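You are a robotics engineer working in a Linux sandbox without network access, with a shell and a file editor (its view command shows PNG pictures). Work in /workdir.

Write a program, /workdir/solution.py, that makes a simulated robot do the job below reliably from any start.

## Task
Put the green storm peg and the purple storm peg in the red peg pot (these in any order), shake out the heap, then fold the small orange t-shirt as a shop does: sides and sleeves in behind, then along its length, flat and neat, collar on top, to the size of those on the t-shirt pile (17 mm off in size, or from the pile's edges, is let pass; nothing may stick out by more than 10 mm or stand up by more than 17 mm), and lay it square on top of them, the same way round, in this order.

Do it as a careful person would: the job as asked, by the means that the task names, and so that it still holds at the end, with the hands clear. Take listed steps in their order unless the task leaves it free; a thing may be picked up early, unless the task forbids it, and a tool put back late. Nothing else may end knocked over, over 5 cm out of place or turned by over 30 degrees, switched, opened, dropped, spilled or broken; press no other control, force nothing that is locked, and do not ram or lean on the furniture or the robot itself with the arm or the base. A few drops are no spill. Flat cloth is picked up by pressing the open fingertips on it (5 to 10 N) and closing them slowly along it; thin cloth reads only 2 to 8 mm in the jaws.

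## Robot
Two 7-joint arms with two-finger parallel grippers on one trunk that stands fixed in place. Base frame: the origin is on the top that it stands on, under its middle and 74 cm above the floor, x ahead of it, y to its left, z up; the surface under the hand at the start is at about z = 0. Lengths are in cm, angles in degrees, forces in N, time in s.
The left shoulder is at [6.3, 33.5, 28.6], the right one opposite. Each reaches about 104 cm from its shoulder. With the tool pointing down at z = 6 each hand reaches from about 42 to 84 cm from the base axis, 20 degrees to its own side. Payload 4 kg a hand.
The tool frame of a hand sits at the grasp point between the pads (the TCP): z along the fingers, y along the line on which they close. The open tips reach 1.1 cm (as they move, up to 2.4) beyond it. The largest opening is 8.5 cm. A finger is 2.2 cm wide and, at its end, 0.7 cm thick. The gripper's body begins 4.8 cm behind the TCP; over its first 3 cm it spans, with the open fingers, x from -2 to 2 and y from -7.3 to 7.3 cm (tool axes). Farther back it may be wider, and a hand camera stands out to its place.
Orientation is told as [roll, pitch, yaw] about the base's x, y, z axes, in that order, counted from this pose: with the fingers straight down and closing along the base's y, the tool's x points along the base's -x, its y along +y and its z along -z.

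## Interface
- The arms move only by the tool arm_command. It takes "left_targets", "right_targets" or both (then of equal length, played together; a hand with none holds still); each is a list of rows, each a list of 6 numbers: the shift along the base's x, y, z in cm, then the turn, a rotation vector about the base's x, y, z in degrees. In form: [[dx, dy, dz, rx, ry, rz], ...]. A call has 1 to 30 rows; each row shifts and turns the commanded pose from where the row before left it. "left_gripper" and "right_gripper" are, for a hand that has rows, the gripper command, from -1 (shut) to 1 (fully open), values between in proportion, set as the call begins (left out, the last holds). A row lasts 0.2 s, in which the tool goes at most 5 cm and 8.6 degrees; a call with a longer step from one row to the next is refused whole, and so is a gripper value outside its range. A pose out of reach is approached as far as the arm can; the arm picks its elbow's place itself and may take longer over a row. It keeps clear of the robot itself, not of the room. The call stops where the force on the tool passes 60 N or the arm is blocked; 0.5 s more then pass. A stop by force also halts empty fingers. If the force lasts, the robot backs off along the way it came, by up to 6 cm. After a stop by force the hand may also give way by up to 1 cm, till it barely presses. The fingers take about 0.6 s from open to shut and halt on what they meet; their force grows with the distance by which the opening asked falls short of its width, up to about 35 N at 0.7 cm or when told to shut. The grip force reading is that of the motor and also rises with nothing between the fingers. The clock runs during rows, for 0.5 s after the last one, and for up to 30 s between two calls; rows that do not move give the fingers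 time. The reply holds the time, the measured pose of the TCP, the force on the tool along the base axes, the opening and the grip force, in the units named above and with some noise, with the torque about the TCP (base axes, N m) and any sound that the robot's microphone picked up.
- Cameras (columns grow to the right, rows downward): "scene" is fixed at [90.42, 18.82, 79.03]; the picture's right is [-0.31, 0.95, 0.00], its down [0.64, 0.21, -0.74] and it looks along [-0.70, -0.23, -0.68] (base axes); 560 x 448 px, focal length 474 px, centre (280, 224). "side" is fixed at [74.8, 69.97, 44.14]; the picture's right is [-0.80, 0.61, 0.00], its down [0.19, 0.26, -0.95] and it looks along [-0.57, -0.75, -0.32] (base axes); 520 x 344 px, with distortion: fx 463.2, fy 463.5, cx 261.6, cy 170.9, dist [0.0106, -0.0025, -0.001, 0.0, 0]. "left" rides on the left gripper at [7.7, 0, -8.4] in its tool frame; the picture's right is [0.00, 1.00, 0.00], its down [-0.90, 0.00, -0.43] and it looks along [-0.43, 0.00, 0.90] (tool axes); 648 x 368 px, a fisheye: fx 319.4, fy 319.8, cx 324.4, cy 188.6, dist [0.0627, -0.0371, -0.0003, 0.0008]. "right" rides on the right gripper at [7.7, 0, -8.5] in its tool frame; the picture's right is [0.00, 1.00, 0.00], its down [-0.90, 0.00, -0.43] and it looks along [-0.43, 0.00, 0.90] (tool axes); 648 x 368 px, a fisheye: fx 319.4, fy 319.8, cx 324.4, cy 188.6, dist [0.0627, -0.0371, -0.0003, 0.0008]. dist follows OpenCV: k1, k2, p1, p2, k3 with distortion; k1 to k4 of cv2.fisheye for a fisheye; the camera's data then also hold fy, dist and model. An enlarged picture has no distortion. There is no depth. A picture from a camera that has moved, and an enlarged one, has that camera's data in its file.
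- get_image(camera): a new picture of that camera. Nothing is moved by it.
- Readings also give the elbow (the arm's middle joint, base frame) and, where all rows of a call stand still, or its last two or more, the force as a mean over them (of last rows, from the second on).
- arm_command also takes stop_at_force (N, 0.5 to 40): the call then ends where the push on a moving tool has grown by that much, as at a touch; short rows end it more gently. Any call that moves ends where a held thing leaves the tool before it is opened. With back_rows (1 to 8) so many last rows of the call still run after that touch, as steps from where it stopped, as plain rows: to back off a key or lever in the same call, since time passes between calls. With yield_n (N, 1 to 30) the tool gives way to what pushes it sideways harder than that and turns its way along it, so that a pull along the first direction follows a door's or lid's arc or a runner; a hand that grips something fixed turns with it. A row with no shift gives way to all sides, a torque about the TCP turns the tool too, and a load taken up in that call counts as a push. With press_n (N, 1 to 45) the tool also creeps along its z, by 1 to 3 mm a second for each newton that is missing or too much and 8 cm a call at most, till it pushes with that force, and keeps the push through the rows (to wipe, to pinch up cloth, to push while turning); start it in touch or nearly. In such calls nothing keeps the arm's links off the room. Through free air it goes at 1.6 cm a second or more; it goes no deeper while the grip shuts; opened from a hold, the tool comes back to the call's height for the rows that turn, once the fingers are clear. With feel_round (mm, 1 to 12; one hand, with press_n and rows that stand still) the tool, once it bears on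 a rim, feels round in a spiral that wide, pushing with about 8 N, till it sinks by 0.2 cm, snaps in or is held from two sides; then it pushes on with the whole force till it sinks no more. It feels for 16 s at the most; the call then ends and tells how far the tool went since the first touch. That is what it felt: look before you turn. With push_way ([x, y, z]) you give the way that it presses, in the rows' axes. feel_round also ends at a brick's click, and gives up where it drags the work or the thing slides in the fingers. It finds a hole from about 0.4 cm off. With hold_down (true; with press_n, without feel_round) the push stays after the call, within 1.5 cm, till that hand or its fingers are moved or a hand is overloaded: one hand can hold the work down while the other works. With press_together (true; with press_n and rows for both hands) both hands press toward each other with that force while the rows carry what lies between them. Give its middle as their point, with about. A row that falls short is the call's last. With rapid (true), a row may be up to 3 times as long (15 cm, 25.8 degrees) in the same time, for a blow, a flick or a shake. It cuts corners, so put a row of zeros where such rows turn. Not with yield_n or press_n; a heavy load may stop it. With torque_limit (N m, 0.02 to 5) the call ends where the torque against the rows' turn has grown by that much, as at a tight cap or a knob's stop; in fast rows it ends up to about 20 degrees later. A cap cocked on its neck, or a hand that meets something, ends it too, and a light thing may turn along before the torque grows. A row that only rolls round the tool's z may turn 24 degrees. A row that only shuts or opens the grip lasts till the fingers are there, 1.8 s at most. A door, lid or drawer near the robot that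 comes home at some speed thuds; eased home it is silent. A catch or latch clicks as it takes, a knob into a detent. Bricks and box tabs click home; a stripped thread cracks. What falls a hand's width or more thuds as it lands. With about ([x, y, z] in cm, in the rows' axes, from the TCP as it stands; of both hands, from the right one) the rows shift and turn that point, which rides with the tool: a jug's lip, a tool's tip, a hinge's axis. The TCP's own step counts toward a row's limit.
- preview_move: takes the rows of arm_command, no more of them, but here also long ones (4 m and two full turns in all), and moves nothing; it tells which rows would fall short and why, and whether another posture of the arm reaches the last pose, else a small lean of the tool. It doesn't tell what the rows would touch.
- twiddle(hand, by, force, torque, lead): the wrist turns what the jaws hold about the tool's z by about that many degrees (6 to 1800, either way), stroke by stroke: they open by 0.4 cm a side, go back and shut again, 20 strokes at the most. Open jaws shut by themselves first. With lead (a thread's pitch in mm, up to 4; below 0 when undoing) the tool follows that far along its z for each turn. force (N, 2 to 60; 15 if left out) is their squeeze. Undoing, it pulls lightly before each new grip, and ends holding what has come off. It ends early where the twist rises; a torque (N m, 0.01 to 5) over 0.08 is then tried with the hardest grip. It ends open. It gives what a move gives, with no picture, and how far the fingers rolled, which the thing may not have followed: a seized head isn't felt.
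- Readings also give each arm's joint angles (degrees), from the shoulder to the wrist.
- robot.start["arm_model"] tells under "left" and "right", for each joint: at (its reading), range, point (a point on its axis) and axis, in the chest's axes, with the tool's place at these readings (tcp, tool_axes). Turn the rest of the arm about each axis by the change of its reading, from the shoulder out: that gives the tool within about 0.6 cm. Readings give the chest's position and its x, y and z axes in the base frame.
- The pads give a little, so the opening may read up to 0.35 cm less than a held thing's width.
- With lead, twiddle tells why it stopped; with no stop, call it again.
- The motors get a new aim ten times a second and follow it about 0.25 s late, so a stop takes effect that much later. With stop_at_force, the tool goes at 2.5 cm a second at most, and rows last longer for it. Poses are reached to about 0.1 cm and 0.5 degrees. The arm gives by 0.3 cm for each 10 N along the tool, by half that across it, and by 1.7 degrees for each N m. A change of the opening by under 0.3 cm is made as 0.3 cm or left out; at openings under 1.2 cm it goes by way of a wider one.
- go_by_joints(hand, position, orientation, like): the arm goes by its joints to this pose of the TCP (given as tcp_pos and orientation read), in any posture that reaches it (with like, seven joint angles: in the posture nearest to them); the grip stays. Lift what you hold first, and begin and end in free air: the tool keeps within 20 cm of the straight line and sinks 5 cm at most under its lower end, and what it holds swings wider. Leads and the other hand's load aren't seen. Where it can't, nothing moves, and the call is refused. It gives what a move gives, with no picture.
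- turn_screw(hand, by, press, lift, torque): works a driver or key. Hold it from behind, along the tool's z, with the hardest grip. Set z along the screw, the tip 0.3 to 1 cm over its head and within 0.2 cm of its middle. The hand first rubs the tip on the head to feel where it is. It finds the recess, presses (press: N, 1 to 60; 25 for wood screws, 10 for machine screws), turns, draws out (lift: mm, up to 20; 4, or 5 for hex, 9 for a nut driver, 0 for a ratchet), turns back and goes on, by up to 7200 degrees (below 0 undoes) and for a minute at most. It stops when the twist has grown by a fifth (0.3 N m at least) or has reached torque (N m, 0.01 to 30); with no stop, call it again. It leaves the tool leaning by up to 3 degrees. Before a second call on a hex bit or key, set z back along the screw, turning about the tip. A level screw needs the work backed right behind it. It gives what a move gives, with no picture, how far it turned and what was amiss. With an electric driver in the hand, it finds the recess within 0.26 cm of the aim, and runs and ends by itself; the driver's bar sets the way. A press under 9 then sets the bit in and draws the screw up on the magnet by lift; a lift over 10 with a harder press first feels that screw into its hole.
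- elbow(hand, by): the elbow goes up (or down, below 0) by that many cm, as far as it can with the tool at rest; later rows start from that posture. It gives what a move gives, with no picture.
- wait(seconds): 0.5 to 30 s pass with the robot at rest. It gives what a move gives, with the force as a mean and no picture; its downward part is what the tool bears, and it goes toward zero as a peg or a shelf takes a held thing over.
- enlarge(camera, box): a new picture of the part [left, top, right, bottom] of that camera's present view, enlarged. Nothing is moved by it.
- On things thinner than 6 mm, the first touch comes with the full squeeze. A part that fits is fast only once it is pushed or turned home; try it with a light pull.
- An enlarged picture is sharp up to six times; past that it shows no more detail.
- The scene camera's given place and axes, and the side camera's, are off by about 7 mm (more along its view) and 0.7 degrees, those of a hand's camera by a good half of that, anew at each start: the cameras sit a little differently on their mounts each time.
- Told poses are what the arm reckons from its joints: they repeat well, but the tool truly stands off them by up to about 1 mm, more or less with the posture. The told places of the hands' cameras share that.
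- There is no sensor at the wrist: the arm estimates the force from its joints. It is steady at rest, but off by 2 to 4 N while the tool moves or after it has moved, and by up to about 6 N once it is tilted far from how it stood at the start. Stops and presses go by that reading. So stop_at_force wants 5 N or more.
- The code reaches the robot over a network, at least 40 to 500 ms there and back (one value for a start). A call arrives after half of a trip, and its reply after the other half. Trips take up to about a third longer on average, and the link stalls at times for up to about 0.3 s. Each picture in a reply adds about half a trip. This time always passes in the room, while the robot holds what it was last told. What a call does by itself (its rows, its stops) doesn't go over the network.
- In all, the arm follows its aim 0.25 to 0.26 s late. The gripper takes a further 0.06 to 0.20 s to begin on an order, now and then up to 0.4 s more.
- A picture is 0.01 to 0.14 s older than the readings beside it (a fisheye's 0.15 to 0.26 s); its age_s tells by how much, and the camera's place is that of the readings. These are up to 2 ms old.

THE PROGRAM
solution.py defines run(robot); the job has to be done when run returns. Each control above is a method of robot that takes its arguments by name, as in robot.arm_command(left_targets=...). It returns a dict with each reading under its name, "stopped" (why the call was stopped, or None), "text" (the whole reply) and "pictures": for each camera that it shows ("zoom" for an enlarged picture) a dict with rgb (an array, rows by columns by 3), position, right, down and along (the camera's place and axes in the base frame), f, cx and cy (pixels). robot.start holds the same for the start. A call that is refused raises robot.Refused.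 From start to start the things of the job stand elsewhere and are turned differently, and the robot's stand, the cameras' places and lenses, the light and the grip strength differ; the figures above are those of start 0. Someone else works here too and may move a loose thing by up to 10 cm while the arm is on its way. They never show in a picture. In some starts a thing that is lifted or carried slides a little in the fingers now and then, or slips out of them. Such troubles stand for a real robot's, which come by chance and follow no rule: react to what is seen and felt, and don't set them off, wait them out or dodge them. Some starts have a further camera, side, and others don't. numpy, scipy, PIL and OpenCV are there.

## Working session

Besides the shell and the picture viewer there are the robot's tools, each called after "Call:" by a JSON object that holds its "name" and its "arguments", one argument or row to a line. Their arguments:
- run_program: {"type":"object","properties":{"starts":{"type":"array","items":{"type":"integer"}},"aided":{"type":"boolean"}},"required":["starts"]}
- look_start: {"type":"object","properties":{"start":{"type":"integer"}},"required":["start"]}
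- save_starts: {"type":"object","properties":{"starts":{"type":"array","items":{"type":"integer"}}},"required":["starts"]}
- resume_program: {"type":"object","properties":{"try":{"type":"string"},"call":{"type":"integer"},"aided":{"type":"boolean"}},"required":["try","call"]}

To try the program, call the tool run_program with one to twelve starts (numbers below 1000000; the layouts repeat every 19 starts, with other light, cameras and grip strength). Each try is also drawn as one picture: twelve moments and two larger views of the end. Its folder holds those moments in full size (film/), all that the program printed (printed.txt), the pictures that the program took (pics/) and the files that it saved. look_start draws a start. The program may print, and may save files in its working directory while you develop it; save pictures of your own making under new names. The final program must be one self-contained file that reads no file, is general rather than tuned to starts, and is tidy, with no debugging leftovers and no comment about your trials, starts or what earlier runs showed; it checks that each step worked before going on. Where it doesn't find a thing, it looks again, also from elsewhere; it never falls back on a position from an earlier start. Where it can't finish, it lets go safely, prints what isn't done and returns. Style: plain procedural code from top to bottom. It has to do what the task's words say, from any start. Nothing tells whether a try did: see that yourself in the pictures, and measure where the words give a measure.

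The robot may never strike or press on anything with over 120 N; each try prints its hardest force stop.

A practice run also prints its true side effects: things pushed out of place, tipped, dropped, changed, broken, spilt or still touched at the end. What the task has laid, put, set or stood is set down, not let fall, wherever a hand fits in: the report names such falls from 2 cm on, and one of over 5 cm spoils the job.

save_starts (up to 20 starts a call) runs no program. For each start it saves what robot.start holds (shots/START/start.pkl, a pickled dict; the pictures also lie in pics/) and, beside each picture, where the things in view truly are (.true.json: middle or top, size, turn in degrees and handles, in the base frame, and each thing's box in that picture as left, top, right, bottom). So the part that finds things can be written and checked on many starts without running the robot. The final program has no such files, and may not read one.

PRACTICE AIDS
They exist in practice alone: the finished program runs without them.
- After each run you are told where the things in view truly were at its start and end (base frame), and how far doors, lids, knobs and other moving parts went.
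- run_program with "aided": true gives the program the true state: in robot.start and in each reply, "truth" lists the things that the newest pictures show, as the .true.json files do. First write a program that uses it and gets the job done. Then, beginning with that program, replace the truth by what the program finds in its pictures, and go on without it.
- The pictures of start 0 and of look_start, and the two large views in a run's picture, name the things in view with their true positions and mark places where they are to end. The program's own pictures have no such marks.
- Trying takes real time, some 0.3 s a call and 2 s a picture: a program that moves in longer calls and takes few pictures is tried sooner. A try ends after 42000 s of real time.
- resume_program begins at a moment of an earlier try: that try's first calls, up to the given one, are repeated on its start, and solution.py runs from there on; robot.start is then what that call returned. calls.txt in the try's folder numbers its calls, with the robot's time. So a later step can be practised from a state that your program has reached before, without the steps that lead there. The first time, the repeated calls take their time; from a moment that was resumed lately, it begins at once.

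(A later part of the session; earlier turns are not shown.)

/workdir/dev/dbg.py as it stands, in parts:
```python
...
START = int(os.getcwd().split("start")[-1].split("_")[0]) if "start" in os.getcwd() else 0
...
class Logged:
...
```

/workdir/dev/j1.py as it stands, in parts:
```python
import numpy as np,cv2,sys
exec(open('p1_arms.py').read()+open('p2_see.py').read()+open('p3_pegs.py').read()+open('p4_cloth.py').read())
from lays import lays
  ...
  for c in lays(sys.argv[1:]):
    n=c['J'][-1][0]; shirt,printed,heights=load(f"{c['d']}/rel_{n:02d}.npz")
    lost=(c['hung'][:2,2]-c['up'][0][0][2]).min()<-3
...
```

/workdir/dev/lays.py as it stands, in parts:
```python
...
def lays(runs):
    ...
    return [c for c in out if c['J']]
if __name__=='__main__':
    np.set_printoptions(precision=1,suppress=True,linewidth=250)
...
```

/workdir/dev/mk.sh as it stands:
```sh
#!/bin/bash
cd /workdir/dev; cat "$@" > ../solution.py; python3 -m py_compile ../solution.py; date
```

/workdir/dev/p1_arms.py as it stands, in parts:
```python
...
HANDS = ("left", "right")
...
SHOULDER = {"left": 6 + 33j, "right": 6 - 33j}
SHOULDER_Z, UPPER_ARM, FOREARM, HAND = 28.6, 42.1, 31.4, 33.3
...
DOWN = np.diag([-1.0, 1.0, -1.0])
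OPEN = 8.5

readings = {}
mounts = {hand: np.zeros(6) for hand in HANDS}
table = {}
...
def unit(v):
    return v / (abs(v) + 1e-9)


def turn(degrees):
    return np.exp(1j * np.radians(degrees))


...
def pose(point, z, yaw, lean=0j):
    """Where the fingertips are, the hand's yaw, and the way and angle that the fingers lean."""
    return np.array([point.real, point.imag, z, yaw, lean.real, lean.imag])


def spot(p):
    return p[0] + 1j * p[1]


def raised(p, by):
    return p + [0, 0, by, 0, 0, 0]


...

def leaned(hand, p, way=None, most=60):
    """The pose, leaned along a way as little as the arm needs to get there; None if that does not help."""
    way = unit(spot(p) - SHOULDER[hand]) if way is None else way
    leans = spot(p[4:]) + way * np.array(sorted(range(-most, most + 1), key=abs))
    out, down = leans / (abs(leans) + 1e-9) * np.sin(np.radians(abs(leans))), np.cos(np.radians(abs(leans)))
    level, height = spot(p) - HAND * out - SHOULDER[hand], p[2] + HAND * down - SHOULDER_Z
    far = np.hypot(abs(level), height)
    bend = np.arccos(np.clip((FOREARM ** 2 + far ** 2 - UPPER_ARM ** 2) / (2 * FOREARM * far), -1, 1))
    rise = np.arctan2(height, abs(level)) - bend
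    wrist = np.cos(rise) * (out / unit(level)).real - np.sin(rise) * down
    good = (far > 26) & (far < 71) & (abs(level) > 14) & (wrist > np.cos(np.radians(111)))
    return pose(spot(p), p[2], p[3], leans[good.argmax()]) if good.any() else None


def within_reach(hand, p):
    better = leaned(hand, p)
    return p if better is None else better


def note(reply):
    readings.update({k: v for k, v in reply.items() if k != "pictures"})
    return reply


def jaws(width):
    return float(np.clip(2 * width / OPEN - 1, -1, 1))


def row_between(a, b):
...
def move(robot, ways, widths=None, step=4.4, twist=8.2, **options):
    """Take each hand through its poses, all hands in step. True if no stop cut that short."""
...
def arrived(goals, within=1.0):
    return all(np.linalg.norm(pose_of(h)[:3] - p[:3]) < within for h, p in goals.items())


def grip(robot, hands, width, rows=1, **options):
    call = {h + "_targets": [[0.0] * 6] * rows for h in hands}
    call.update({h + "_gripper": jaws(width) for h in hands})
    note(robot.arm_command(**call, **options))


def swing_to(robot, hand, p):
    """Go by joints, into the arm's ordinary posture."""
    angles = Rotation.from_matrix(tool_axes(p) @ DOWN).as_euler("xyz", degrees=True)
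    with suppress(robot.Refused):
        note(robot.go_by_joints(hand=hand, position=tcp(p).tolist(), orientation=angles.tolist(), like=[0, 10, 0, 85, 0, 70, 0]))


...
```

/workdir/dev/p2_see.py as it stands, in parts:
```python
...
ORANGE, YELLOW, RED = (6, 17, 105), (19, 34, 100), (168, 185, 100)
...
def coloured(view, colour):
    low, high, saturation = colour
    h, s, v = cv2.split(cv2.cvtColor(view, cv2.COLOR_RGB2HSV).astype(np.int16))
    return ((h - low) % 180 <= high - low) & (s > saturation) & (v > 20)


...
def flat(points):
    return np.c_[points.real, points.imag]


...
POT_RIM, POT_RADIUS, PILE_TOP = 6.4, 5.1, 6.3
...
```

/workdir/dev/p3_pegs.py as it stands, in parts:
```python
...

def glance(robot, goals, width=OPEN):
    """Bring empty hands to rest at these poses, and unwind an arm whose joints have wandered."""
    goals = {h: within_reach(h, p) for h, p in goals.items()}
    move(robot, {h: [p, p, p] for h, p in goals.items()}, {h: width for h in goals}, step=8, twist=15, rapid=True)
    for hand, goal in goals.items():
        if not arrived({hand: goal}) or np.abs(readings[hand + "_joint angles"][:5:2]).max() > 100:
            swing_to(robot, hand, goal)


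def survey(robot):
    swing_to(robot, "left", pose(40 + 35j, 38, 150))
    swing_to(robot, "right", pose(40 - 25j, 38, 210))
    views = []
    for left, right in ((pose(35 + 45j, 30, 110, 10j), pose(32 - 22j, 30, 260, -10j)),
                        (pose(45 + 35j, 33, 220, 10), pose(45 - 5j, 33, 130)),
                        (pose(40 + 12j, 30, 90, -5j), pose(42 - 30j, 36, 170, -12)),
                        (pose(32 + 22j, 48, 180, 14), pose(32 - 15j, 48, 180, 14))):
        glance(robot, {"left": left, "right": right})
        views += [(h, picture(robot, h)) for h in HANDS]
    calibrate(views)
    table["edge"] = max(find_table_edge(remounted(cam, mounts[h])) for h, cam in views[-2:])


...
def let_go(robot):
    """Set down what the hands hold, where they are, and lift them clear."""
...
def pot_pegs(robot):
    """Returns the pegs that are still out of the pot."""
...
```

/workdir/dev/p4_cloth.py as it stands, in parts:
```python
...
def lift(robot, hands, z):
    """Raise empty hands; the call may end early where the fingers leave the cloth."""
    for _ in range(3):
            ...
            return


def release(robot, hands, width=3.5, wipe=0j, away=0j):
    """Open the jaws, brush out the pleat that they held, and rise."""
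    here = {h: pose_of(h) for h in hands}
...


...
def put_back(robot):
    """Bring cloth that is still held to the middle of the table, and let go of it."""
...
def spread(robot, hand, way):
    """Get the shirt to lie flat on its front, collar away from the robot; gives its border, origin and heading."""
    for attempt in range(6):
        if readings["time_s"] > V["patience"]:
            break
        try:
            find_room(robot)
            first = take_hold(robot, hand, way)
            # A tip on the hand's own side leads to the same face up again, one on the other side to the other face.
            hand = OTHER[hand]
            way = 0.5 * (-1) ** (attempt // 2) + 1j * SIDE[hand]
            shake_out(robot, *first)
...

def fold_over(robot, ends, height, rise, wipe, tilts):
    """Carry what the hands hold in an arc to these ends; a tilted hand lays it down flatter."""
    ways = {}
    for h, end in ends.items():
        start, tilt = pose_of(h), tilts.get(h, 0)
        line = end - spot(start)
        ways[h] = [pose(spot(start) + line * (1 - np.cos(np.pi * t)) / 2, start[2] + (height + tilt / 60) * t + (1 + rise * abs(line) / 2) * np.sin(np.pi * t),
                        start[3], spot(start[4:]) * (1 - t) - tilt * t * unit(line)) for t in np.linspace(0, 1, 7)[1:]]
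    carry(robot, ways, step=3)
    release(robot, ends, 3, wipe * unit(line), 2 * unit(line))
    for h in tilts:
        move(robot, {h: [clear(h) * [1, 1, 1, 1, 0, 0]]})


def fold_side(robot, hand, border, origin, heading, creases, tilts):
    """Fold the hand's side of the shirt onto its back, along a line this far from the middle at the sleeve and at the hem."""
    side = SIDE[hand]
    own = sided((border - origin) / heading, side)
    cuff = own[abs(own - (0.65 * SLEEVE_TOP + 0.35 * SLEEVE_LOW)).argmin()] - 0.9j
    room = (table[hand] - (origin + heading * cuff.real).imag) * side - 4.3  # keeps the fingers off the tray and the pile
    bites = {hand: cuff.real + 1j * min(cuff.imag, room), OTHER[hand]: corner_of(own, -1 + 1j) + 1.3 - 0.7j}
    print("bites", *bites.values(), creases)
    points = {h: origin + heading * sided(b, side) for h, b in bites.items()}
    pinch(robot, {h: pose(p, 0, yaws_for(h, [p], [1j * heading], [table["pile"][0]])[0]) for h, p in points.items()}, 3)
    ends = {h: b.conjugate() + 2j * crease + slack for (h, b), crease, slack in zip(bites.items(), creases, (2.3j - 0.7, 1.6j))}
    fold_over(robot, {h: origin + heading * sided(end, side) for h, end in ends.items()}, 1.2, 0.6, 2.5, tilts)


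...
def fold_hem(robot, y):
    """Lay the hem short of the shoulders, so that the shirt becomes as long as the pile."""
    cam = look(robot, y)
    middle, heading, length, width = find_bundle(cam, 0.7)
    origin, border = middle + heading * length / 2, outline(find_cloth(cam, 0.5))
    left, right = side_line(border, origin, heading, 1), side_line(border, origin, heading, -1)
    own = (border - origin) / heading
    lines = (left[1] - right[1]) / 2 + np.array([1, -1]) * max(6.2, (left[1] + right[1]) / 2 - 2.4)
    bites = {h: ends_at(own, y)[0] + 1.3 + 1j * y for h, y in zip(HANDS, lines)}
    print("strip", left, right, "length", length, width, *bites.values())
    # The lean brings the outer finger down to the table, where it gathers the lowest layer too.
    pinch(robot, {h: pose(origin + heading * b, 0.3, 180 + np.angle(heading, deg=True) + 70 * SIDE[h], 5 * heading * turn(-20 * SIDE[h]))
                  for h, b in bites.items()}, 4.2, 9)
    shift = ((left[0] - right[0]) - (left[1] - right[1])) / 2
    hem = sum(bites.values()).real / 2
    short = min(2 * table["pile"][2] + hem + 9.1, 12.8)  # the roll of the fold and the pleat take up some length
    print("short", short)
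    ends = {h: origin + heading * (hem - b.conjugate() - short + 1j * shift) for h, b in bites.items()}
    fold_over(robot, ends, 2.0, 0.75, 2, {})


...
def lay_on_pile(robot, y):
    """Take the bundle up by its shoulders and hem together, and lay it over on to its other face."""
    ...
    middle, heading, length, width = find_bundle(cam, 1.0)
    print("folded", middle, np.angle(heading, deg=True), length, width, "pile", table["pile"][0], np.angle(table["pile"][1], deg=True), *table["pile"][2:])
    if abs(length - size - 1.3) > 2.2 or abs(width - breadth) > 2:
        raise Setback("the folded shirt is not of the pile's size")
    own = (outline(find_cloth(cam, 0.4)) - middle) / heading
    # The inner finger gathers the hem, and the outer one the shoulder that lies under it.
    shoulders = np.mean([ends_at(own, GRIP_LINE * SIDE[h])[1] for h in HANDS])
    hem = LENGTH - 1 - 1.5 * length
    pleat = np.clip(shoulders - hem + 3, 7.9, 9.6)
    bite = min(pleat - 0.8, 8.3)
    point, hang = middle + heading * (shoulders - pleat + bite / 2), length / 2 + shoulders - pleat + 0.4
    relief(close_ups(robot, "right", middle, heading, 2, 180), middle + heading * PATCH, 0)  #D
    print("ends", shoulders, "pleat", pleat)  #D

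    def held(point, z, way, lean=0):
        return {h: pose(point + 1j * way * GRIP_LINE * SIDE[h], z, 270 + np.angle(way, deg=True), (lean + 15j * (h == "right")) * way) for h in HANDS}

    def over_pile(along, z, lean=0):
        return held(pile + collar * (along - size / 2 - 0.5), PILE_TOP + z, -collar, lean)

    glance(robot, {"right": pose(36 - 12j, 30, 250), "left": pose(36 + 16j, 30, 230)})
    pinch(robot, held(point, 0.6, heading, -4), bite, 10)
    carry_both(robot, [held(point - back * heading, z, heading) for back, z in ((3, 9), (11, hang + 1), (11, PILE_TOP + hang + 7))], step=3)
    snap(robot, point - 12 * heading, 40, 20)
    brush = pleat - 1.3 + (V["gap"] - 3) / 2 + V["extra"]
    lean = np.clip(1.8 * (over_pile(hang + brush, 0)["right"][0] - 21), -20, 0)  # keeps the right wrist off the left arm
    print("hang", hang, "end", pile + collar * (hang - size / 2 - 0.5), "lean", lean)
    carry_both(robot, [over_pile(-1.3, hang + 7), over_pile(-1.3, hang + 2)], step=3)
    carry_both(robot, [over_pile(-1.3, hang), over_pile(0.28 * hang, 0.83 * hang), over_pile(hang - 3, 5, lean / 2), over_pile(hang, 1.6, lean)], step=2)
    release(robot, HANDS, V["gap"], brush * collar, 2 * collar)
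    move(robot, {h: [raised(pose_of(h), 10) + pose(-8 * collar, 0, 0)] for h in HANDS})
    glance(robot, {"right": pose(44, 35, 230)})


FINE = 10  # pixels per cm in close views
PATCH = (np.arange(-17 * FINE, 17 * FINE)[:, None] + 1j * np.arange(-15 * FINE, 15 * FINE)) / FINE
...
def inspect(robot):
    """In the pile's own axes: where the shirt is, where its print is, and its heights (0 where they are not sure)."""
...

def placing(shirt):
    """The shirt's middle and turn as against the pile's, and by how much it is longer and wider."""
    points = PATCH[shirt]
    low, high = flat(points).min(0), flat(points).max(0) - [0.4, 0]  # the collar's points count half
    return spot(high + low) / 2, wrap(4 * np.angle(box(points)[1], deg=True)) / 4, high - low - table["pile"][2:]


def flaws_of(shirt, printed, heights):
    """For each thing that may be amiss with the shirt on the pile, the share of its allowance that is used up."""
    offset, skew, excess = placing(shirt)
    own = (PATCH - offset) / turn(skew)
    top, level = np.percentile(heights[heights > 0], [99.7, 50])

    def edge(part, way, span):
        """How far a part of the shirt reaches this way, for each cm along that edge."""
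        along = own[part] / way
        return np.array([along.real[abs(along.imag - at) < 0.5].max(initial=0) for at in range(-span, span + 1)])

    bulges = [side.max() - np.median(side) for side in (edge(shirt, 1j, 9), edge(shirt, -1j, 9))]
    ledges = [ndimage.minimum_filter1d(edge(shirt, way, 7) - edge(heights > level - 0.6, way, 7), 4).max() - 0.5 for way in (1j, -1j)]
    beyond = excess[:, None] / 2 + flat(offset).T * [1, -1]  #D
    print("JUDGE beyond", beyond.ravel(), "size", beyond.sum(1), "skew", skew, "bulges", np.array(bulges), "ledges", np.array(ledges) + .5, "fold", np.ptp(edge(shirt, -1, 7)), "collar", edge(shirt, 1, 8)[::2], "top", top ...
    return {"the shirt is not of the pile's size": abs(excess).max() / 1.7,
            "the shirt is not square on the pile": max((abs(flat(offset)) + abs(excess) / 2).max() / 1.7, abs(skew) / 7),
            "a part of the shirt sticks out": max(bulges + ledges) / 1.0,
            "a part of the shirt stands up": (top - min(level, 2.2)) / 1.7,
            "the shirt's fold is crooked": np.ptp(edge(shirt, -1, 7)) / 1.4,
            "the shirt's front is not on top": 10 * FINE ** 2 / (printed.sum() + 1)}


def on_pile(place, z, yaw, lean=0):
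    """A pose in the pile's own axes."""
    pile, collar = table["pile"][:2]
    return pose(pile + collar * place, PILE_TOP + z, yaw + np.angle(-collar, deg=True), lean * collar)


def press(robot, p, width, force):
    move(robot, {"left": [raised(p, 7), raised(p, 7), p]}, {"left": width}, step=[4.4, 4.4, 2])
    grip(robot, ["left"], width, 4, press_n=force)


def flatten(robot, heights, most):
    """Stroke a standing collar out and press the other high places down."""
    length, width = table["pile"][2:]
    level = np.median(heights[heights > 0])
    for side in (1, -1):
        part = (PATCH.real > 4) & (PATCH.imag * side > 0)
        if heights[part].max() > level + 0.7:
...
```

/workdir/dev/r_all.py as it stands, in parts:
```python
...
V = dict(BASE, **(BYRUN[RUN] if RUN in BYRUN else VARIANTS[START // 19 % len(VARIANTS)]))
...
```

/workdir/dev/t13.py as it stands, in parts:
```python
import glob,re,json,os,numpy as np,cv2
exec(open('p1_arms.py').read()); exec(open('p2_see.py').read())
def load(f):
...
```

```bash
cd /workdir/dev; python3 - <<'E'
import re
s=open('p3_pegs.py').read()
old=s[s.index('def glance'):s.index('def survey')]
new='''def wound_up(hand):
    rolls = np.array(readings[hand + "_joint angles"][:5:2])
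    return abs(rolls).max() > 100 or abs(rolls[:2].sum()) > 130


def glance(robot, goals, width=OPEN):
    """Bring empty hands to rest at these poses; high over the table, unwind an arm whose joints have wandered."""
    goals = {h: within_reach(h, p) for h, p in goals.items()}
    move(robot, {h: [p, p, p] for h, p in goals.items()}, {h: width for h in goals}, step=8, twist=15, rapid=True)
    for hand, goal in goals.items():
        if not arrived({hand: goal}) or (goal[2] > 32 and wound_up(hand)):
            swing_to(robot, hand, goal)


'''
s=s.replace(old,new); open('p3_pegs.py','w').write(s)

s=open('p1_arms.py').read()
old=s[s.index('def leaned'):s.index('def note')]
new='''def within_reach(hand, p):
    """The pose, leaned toward or away from the shoulder as little as the arm needs to get there."""
    leans = spot(p[4:]) + unit(spot(p) - SHOULDER[hand]) * np.array(sorted(range(-60, 61), key=abs))
    out, down = unit(leans) * np.sin(np.radians(abs(leans))), np.cos(np.radians(abs(leans)))
    level, height = spot(p) - HAND * out - SHOULDER[hand], p[2] + HAND * down - SHOULDER_Z
    far = np.hypot(abs(level), height)
    bend = np.arccos(np.clip((FOREARM ** 2 + far ** 2 - UPPER_ARM ** 2) / (2 * FOREARM * far), -1, 1))
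    rise = np.arctan2(height, abs(level)) - bend
    wrist = np.cos(rise) * (out / unit(level)).real - np.sin(rise) * down
    good = (far > 26) & (far < 71) & (abs(level) > 14) & (wrist > np.cos(np.radians(111)))
    return pose(spot(p), p[2], p[3], leans[good.argmax()])


'''
s=s.replace(old,new); open('p1_arms.py','w').write(s)

s=open('p4_cloth.py').read()
def rep(a,b):
    global s
    assert s.count(a)==1,(a,s.count(a)); s=s.replace(a,b)
rep('def fold_over(robot, ends, height, rise, wipe, tilts):','def fold_over(robot, ends, tilts, height, rise, opening, wipe):')
rep('release(robot, ends, 3, wipe * unit(line), 2 * unit(line))','release(robot, ends, opening, wipe * unit(line), 2 * unit(line))')
rep('for h, end in ends.items()}, 1.2, 0.6, 2.5, tilts)','for h, end in ends.items()}, tilts, height=1.2, rise=0.6, opening=3, wipe=2.5)')
rep('short = min(2 * table["pile"][2] + hem + 9.1, 12.8)','short = min(2 * table["pile"][2] + hem, 3.7) + V["short"]')
rep('fold_over(robot, ends, 2.0, 0.75, 2, {})','fold_over(robot, ends, {}, height=V["height"], rise=0.75, opening=V["opening"], wipe=V["wipe"])')
rep('pleat = np.clip(shoulders - hem + 3, 7.9, 9.6)','pleat = np.clip(shoulders - hem + 3, 8.6, 9.6)')
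rep('(along - size / 2 - 0.5), PILE_TOP + z','(along - size / 2 + 0.1), PILE_TOP + z')
rep('brush = pleat - 1.3 + (V["gap"] - 3) / 2 + V["extra"]','brush = pleat + 1.2')
rep('["right"][0] - 21), -20, 0)  # keeps the right wrist off the left arm','["right"][0] - 22), -20, 0)  # keeps the right arm off the trunk and the left arm')
rep('pile + collar * (hang - size / 2 - 0.5), "lean", lean)','pile + collar * (hang - size / 2 + 0.1), "lean", lean)')
rep('over_pile(hang, 1.6, lean)]','over_pile(hang, 1.7 - lean / 20, lean)]')
rep('release(robot, HANDS, V["gap"], brush * collar, 2 * collar)','release(robot, HANDS, 7, brush * collar)')
a=s.index('def placing'); 
s=s[:a]+'''def flaws_of(shirt, printed, heights):
    """For each thing that may be amiss with the shirt on the pile, the share of its allowance that is used up."""
    low, high = flat(PATCH[shirt]).min(0), flat(PATCH[shirt]).max(0) - [0.4, 0]  # the collar's points count half
    offset, excess = (high + low) / 2, high - low - table["pile"][2:]
    body = PATCH[shirt & (abs(PATCH.real - offset[0]) < 8)]
    skew = np.degrees(np.polyfit(body.real, body.imag, 1)[0])
    own = (PATCH - spot(offset)) / turn(skew)
    top, level = np.percentile(heights[heights > 0], [99.7, 50])

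    def edge(way, span):
        """How far the shirt reaches this way, for each cm along that edge."""
        along = own[shirt] / way
        return np.array([along.real[abs(along.imag - at) < 0.5].max(initial=0) for at in range(-span, span + 1)])

    bulges = [side.max() - np.median(side) for side in (edge(1j, 9), edge(-1j, 9))]
    lower_layers = (heights > 0) & (heights < min(level, 2.2) - 0.6) & (abs(own.real) < 8)
    ledges = [ndimage.minimum_filter1d((lower_layers & (own.imag * side > 6)).sum(1), 3 * FINE).max() / FINE for side in (1, -1)]
    beyond = excess[:, None] / 2 + offset[:, None] * [1, -1]  #D
    print("JUDGE beyond", beyond.ravel(), "size", beyond.sum(1), "skew", skew, "bulges", np.array(bulges), "ledges", np.array(ledges), "fold", np.ptp(edge(-1, 7)), "collar", edge(1, 8)[::2], "top", top, level, "print", printed.sum() / FINE ** 2, PATCH[printed].mean() if printed.any() else 0)  #D
    return {"the shirt is not of the pile's size": abs(excess).max() / 1.7,
            "the shirt is not square on the pile": max((abs(offset) + abs(excess) / 2).max() / 1.7, abs(skew) / 7),
            "a part of the shirt sticks out": max(bulges + ledges) / 1.0,
            "a part of the shirt stands up": (top - min(level, 2.2)) / 1.7,
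            "the shirt's fold is crooked": np.ptp(edge(-1, 7)) / 1.7,
            "the shirt's front is not on top": 10 * FINE ** 2 / (printed.sum() + 1)}


def on_pile(place, z, yaw, lean=0):
    """A pose in the pile's own axes."""
    pile, collar = table["pile"][:2]
    return pose(pile + collar * place, PILE_TOP + z, yaw + np.angle(-collar, deg=True), lean * collar)


def stroke_collar(robot, side):
    """Lay a standing half of the collar over toward the pile's end, passing clear of the cloth that lies flat."""
    end = table["pile"][2] / 2
    way = [on_pile(x + 4.5j * side, z, 180, 10) for x, z in ((0, 9), (0, 9), (1, 3.2), (7, 2.5), (end - 1.5, 2.3), (end + 0.5, 1.6), (end + 1, 9))]
    move(robot, {"left": way}, {"left": 3.5}, step=[4.4, 4.4, 2.5, 1.5, 1.5, 1.5, 3])


def press_down(robot, heights, most):
    """Press the highest places down."""
    length, width = table["pile"][2:]
    level = np.median(heights[heights > 0])
    for _ in range(most):
        if heights.max() < min(level + 0.4, 2.7):
            break
        peak = PATCH.flat[heights.argmax()]
        heights = heights * (abs(PATCH - peak) > 5)
        p = on_pile(np.clip(peak.real, 3.5 - length / 2, length / 2 - 3.5) + 1j * np.clip(peak.imag, 2 - width / 2, width / 2 - 2), 1.2, 270)
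        move(robot, {"left": [raised(p, 7), raised(p, 7), p]}, {"left": 3.5}, step=[4.4, 4.4, 2])
        grip(robot, ["left"], 3.5, 4, press_n=15)
        lift(robot, ["left"], PILE_TOP + 8)


def neaten(robot):
    """Make the shirt lie flat on the pile; gives the flaws that are left."""
    shirt, printed, heights = inspect(robot)
    flaws_of(shirt, printed, heights)  #D
    for round_, presses in enumerate((6, 4, 4, 3)):
        standing = [side for side in (1, -1) if heights[(PATCH.real > 4) & (PATCH.imag * side > 0)].max() > 3.3]
        if round_ == 1 and standing:
            print("STROKE", standing)  #D
            for side in standing:
                stroke_collar(robot, side)
        else:
            press_down(robot, heights, presses)
        shirt, printed, heights = inspect(robot)
        flaws = flaws_of(shirt, printed, heights)
        if flaws["a part of the shirt stands up"] < 0.55:
            break
    return flaws
'''
open('p4_cloth.py','w').write(s)
E
grep -n "leaned" p*.py
cat > j2.py <<'E'
import numpy as np,cv2,sys,glob,builtins
exec(open('p1_arms.py').read()+open('p2_see.py').read()+open('p3_pegs.py').read()+open('p4_cloth.py').read())
from lays import lays
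np.set_printoptions(precision=1,suppress=True,linewidth=250)
last=[]
def print(*a): last[:]=a
def load(f):
    d=np.load(f); views=[coloured(v,ORANGE) for v in d['view']]; heights=d['z'].astype(np.float32); agreement=d['q'].astype(np.float32)
    cloth = ndimage.binary_opening(np.logical_and(*views), iterations=2)
    between = np.logical_and(*[np.maximum.accumulate(cloth[:, ::way], axis=1)[:, ::way] for way in (1, -1)]) & (PATCH.real < 3)
    sure = ndimage.binary_erosion(ndimage.binary_closing(cloth, iterations=2), iterations=6) & (agreement > 0.35)
    smooth = ndimage.maximum_filter(heights, 3) - ndimage.minimum_filter(heights, 3) < 0.8
    heights *= ndimage.binary_opening(sure & smooth, iterations=3)
    table['pile']=(d['pile'][0],d['pile'][1],d['pile'][2].real,d['pile'][3].real)
    return cloth | between, ndimage.binary_opening(between & ~views[0], iterations=5), heights
if __name__=='__main__':
  for c in lays(sys.argv[1:]):
    n=c['J'][-5 if '023_' in c['d'] and len(c['J'])>4 else -1][0]; fl=flaws_of(*load(f"{c['d']}/rel_{n:02d}.npz"))
    lost=(c['hung'][:2,2]-c['up'][0][0][2]).min()<-3
    builtins.print(c['d'][14:].replace('start',''),n,'LOST' if lost else '    ','skew %.1f'%last[5],'bulge',last[7],'ledge',last[9],[round(float(v),2) for v in fl.values()])
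E
python3 j2.py 021 022 023
```

```text
p1_arms.py:85:    """The pose, leaned toward or away from the shoulder as little as the arm needs to get there."""
021_688 4 LOST skew -7.8 bulge [0.2 0.3] ledge [0.  1.7] [0.58, 1.11, 1.7, 1.0, 1.45, 0.29]
021_688 7      skew 0.3 bulge [0.3 0.5] ledge [0. 0.] [0.32, 0.95, 0.46, 0.41, 0.21, 0.3]
021_691 1      skew -0.0 bulge [0.2 0.1] ledge [0.  0.7] [0.18, 0.25, 0.7, 0.53, 0.24, 0.27]
021_691 6 LOST skew -0.5 bulge [0.2 0.4] ledge [0. 0.] [0.08, 0.59, 0.37, 0.65, 1.3, 0.28]
021_702 2      skew 2.9 bulge [0.3 0.4] ledge [0. 0.] [0.15, 1.22, 0.42, 0.29, 0.14, 0.28]
021_702 5      skew 0.2 bulge [0.2 0.7] ledge [0. 0.] [0.28, 0.31, 0.67, 0.35, 0.11, 0.29]
021_704 2      skew 2.6 bulge [0.1 0.3] ledge [0. 0.] [0.12, 0.64, 0.26, 0.41, 0.45, 0.3]
021_708 3      skew 2.5 bulge [0.5 0.4] ledge [0. 0.] [0.15, 0.36, 0.47, 0.53, 0.2, 0.32]
021_719 2      skew -5.3 bulge [0.2 0.2] ledge [0. 0.] [0.4, 1.26, 0.23, 0.41, 0.5, 0.28]
021_719 7 LOST skew -14.0 bulge [1.7 1.4] ledge [0. 0.] [1.94, 2.35, 1.66, 0.77, 3.67, 0.29]
021_731 2      skew -0.4 bulge [0.6 0.1] ledge [0.1 0. ] [0.3, 0.53, 0.56, 0.47, 0.28, 0.31]
021_731 5      skew -1.9 bulge [0.6 0.5] ledge [0. 0.] [0.45, 0.78, 0.61, 0.47, 0.19, 0.31]
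021_733 2      skew -0.9 bulge [0.1 0.3] ledge [0.  0.2] [0.91, 0.78, 0.29, 0.41, 0.24, 0.29]
021_733 7 LOST skew 1.3 bulge [0.1 0.3] ledge [0.  1.7] [0.21, 0.83, 1.7, 0.82, 1.62, 0.3]
021_734 4      skew -1.4 bulge [0.1 0.2] ledge [0. 0.] [0.15, 0.29, 0.22, 0.53, 0.4, 0.31]
021_734 7      skew 1.5 bulge [0.1 0.2] ledge [0. 0.] [0.35, 0.85, 0.24, 0.35, 0.33, 0.31]
021_741 2      skew -3.0 bulge [0.4 0.3] ledge [0. 0.] [0.41, 0.77, 0.38, 0.47, 0.42, 0.29]
021_741 6      skew -0.4 bulge [0.1 0.2] ledge [0. 0.] [0.6, 0.39, 0.25, 0.53, 0.11, 0.3]
021_751 4 LOST skew 5.0 bulge [0.4 0.7] ledge [2.3 0. ] [0.03, 0.89, 2.3, 0.71, 0.93, 0.29]
021_751 9 LOST skew -0.5 bulge [0.3 0.2] ledge [0.  2.4] [0.36, 0.8, 2.4, 0.82, 1.38, 0.3]
021_754 3      skew -5.3 bulge [0.2 0.3] ledge [0. 0.] [0.6, 1.5, 0.28, 0.35, 0.27, 0.3]
021_754 8 LOST skew -2.8 bulge [0.9 0.5] ledge [0.  2.3] [1.52, 1.78, 2.3, 0.77, 1.44, 0.31]
022_760 4      skew 1.7 bulge [0.4 0.2] ledge [0. 0.] [0.85, 0.75, 0.39, 0.47, 0.42, 0.3]
022_760 8      skew -3.2 bulge [0.5 0.2] ledge [0. 0.] [0.46, 0.53, 0.47, 0.53, 0.23, 0.32]
022_763 2      skew 1.5 bulge [0.2 0.2] ledge [0. 0.] [0.58, 0.64, 0.17, 0.41, 0.38, 0.31]
022_778 4      skew 1.7 bulge [0.3 0.5] ledge [0. 0.] [0.67, 0.89, 0.5, 1.41, 0.42, 0.3]
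022_780 2      skew 3.6 bulge [0.2 0.1] ledge [0. 0.] [0.66, 0.52, 0.21, 0.47, 0.36, 0.3]
022_786 2      skew -2.0 bulge [0.3 0.2] ledge [0. 0.] [0.24, 0.69, 0.33, 0.35, 0.32, 0.3]
022_791 2      skew -0.6 bulge [0.2 0.2] ledge [0. 0.] [0.2, 0.81, 0.23, 0.47, 0.18, 0.3]
022_800 2      skew 0.6 bulge [0.4 0.5] ledge [0. 0.] [0.22, 0.24, 0.52, 0.47, 0.3, 0.32]
022_800 5      skew -4.3 bulge [0.6 0.3] ledge [0. 0.] [0.56, 1.28, 0.57, 0.35, 0.19, 0.32]
022_808 2      skew 2.3 bulge [0.2 0.2] ledge [0. 0.] [0.4, 0.58, 0.25, 0.53, 0.36, 0.31]
022_808 5      skew -0.5 bulge [0.3 0.5] ledge [0. 0.] [0.62, 0.88, 0.47, 0.29, 0.42, 0.29]
022_812 3      skew -1.1 bulge [0.3 0.1] ledge [0. 0.] [0.29, 0.23, 0.26, 0.47, 0.28, 0.28]
022_822 2      skew 4.3 bulge [0.1 0.1] ledge [0. 0.] [0.33, 0.88, 0.15, 0.29, 0.31, 0.3]
022_822 7 LOST skew 3.7 bulge [0.6 0.5] ledge [0. 0.] [0.55, 0.87, 0.57, 0.88, 1.17, 0.3]
022_823 4 LOST skew 1.9 bulge [0.4 0.2] ledge [0. 0.] [0.78, 0.74, 0.44, 0.94, 1.03, 0.27]
022_834 2      skew 0.2 bulge [0.3 0.5] ledge [0. 0.] [0.4, 1.18, 0.46, 0.53, 0.38, 0.28]
023_857 3      skew 1.4 bulge [0.1 0.2] ledge [0. 0.] [0.34, 0.46, 0.25, 0.47, 0.27, 0.28]
023_858 4      skew -3.0 bulge [0.4 0.4] ledge [0. 0.] [0.15, 0.43, 0.45, 0.59, 0.64, 0.3]
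023_867 3      skew 3.7 bulge [0.4 0.3] ledge [0. 0.] [0.29, 0.53, 0.45, 0.47, 0.67, 0.22]
023_874 2      skew 2.3 bulge [0.3 0.4] ledge [0. 0.] [0.42, 0.57, 0.39, 0.47, 0.51, 0.31]
023_879 4 LOST skew 0.1 bulge [0.4 1.2] ledge [2.9 0. ] [0.86, 1.25, 2.9, 0.59, 0.64, 0.28]
023_888 2      skew 1.4 bulge [0.5 0.1] ledge [0. 0.] [0.37, 0.24, 0.54, 0.53, 0.48, 0.31]
023_891 1      skew 2.3 bulge [0.6 0.5] ledge [0. 0.] [0.76, 0.56, 0.6, 1.12, 0.29, 0.27]
023_899 2      skew 1.9 bulge [0.2 0.2] ledge [0. 0.] [0.63, 0.81, 0.21, 0.35, 0.38, 0.3]
023_903 3      skew 8.7 bulge [0.3 0.2] ledge [0. 0.] [1.32, 1.24, 0.25, 0.53, 0.25, 0.33]
023_906 3      skew -4.3 bulge [0.2 0.2] ledge [0.  0.1] [0.57, 0.99, 0.21, 0.47, 0.17, 0.31]
023_911 2      skew 3.3 bulge [0.2 0.2] ledge [0. 0.] [0.23, 0.8, 0.23, 0.35, 0.16, 0.28]
```

```bash
cd /workdir/dev; sed -i 's|np.ptp(edge(-1, 7)) / 1.7|np.ptp(edge(-1, 7)) / 1.5|; s|if readings\["time_s"\] > V\["patience"\]:|if readings["time_s"] > 1.15 * PATIENCE:|' p4_cloth.py
sed -i 's|^OPEN = 8.5|OPEN = 8.5\nPATIENCE = 2200  # the time after which nothing is begun anew|' p1_arms.py
cat > p5_job.py <<'E'


# ---------------------------------------------------------------- the job

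def shelve_shirt(robot):
    """Fold the shirt onto the pile, beginning anew while it is not right; gives what is amiss at the end."""
    hand, way = "right", 0
    while True:
        try:
            y = fold_sides(robot, *spread(robot, hand, way))
            fold_hem(robot, y)
            lay_on_pile(robot, y)
            flaws = neaten(robot)
        except (Setback, robot.Refused) as trouble:
            flaws = {str(trouble): np.inf}
            put_back(robot)
        print("RESULT", {k[-12:]: round(float(v), 2) for k, v in flaws.items()})  #D
        spent = readings["time_s"] / PATIENCE
        if max(flaws.values()) < min(0.75 + 0.4 * spent, 1) or spent > 1:  # a near thing is done again while there is time
            return [flaw for flaw, share in flaws.items() if share > 1]
        print("Trying again:", max(flaws, key=flaws.get))
        hand, way = "left", 0.5 + 1j


def run(robot):
    note(robot.start)
    try:
        survey(robot)
        undone = [f"the {name} peg is not in the pot" for name in pot_pegs(robot)]
        undone += ["the shirt is not folded"] if undone else shelve_shirt(robot)
    except robot.Refused as trouble:
        undone = [f"the job was broken off: {trouble}"]
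        with suppress(robot.Refused):
            let_go(robot)
    print("Not done: " + "; ".join(undone) if undone else "Done.")
E
cat > var.py <<'E'
VARIANTS = [dict(height=2.6, opening=5, wipe=3.5, short=7.9), dict(height=2.3, opening=4, wipe=2.5, short=8.5)]
V = VARIANTS[START // 19 % len(VARIANTS)]
PATIENCE = 430
_run, _fold_sides = run, fold_sides
def fold_sides(*a):
    global PATIENCE
    print("STATE", repr(table), repr({h: m.round(3).tolist() for h, m in mounts.items()}))
    PATIENCE = 1
    return _fold_sides(*a)
def run(robot):
    print(V)
    _run(Logged(robot))
E
./mk.sh p1_arms.py p2_see.py p3_pegs.py p4_cloth.py p5_job.py dbg.py var.py; time python3 f5.py; grep -E "^(hang|folded|JUDGE|STROKE|short|\{)|blocked|reach" log.txt | cut -c1-200; python3 names.py ../solution.py
```

```text
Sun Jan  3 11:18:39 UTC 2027
short 11.0
folded (41.9-0j) 0.0 24.4 19.4 pile (28.4+48.6j) -177.0 22.8 18.9
hang 15.4 end (24.4+48.4j) lean -14.5
JUDGE beyond [-1.3  0.4  0.  -0. ] size [-0.9  0. ] skew -0.0 bulges [0. 0.] ledges [0. 0.] fold 0.0 collar [11.4 11.4 11.4 11.4 11.4 11.3 11.3 11.3 11.3] top 3.7 1.9 print 42.8 (-7.7-0.1j)
JUDGE beyond [-1.2  0.4  0.  -0. ] size [-0.8  0. ] skew -0.0 bulges [0. 0.] ledges [0. 0.] fold 0.0 collar [11.3 11.4 11.3 11.3 11.3 11.3 11.3 11.3 11.3] top 3.6 1.9 print 42.8 (-7.7-0.1j)
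STROKE [1]
JUDGE beyond [-1.3  0.4  0.  -0. ] size [-0.9  0. ] skew -0.0 bulges [0. 0.] ledges [0. 0.] fold 0.0 collar [11.4 11.4 11.4 11.4 11.4 11.3 11.3 11.3 11.3] top 3.7 1.9 print 42.8 (-7.7-0.1j)
JUDGE beyond [-1.2  0.4  0.  -0. ] size [-0.8  0. ] skew 0.0 bulges [0. 0.] ledges [0. 0.] fold 0.0 collar [11.4 11.3 11.3 11.3 11.3 11.3 11.3 11.3 11.3] top 3.7 1.9 print 42.8 (-7.7-0.1j)
JUDGE beyond [-1.2  0.4  0.  -0. ] size [-0.8  0. ] skew 0.0 bulges [0. 0.] ledges [0. 0.] fold 0.0 collar [11.3 11.4 11.3 11.3 11.3 11.3 11.3 11.3 11.3] top 3.7 1.9 print 42.8 (-7.7-0.1j)
{"the shirt is not of the pile's size": np.float64(0.4705882352941181), 'the shirt is not square on the pile': np.float64(0.7058823529411766), 'a part of the shirt sticks out': np.float64(0.0016872585
short 11.0
folded (41.9-0j) 0.0 24.4 19.4 pile (35.6+48.9j) 160.0 22.8 18.9
hang 15.4 end (31.8+50.3j) lean -5.0
JUDGE beyond [-1.2  0.3 -0.1  0.2] size [-0.9  0. ] skew 0.0 bulges [0. 0.] ledges [0. 0.] fold 0.0 collar [11.3 11.3 11.3 11.3 11.4 11.4 11.4 11.4 11.4] top 3.6 1.9 print 43.0 (-7.7-0.1j)
JUDGE beyond [-1.2  0.3 -0.1  0.2] size [-0.9  0. ] skew 0.0 bulges [0. 0.] ledges [0. 0.] fold 0.0 collar [11.3 11.3 11.3 11.3 11.4 11.4 11.4 11.4 11.4] top 3.6 1.9 print 43.0 (-7.7-0.1j)
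STROKE [1]
JUDGE beyond [-1.2  0.3 -0.1  0.2] size [-0.9  0. ] skew 0.0 bulges [0. 0.] ledges [0. 0.] fold 0.0 collar [11.3 11.3 11.3 11.3 11.4 11.4 11.4 11.4 11.4] top 3.6 1.9 print 43.0 (-7.7-0.1j)
JUDGE beyond [-1.2  0.3 -0.1  0.2] size [-0.9  0. ] skew 0.0 bulges [0. 0.] ledges [0. 0.] fold 0.0 collar [11.3 11.3 11.3 11.3 11.4 11.4 11.4 11.4 11.4] top 3.6 1.9 print 42.9 (-7.7-0.1j)
JUDGE beyond [-1.2  0.3 -0.1  0.2] size [-0.9  0. ] skew 0.0 bulges [0. 0.] ledges [0. 0.] fold 0.0 collar [11.3 11.3 11.3 11.3 11.4 11.4 11.4 11.4 11.4] top 3.6 1.9 print 42.8 (-7.7-0.1j)
{"the shirt is not of the pile's size": np.float64(0.5294117647058816), 'the shirt is not square on the pile': np.float64(0.7058823529411761), 'a part of the shirt sticks out': np.float64(0.0032782200
short 11.0
folded (41.9-0j) 0.0 24.4 19.4 pile (30.6+52.9j) -148.0 22.8 18.9
hang 15.4 end (27.2+50.8j) lean -0.4
JUDGE beyond [-1.2  0.3  0.3 -0.2] size [-0.9  0. ] skew 0.0 bulges [0. 0.] ledges [0. 0.] fold 0.0 collar [11.3 11.3 11.3 11.3 11.4 11.4 11.4 11.4 11.4] top 3.6 1.9 print 42.8 (-7.7-0.1j)
JUDGE beyond [-1.2  0.3  0.3 -0.2] size [-0.9  0. ] skew -0.0 bulges [0. 0.] ledges [0. 0.] fold 0.0 collar [11.4 11.4 11.4 11.4 11.4 11.3 11.3 11.3 11.3] top 3.6 1.9 print 42.8 (-7.7-0.1j)
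STROKE [1]
JUDGE beyond [-1.2  0.3  0.3 -0.2] size [-0.9  0. ] skew -0.0 bulges [0. 0.] ledges [0. 0.] fold 0.0 collar [11.4 11.4 11.4 11.4 11.4 11.3 11.3 11.3 11.3] top 3.6 1.9 print 42.8 (-7.7-0.1j)
JUDGE beyond [-1.2  0.3  0.3 -0.2] size [-0.9  0. ] skew -0.0 bulges [0. 0.] ledges [0. 0.] fold 0.0 collar [11.4 11.4 11.4 11.4 11.4 11.3 11.3 11.3 11.3] top 3.6 1.9 print 42.8 (-7.7-0.1j)
JUDGE beyond [-1.2  0.3  0.3 -0.2] size [-0.9  0. ] skew -0.0 bulges [0. 0.] ledges [0. 0.] fold 0.0 collar [11.4 11.4 11.4 11.4 11.4 11.3 11.3 11.3 11.3] top 3.6 1.9 print 42.8 (-7.7-0.1j)
{"the shirt is not of the pile's size": np.float64(0.5294117647058816), 'the shirt is not square on the pile': np.float64(0.7058823529411761), 'a part of the shirt sticks out': np.float64(0.0029763962
unused {'traceback', 'RUN', 'peek'}
unused local fold_sides {'PATIENCE'}
real	0m25.220s
user	0m30.867s
sys	0m1.569s
```

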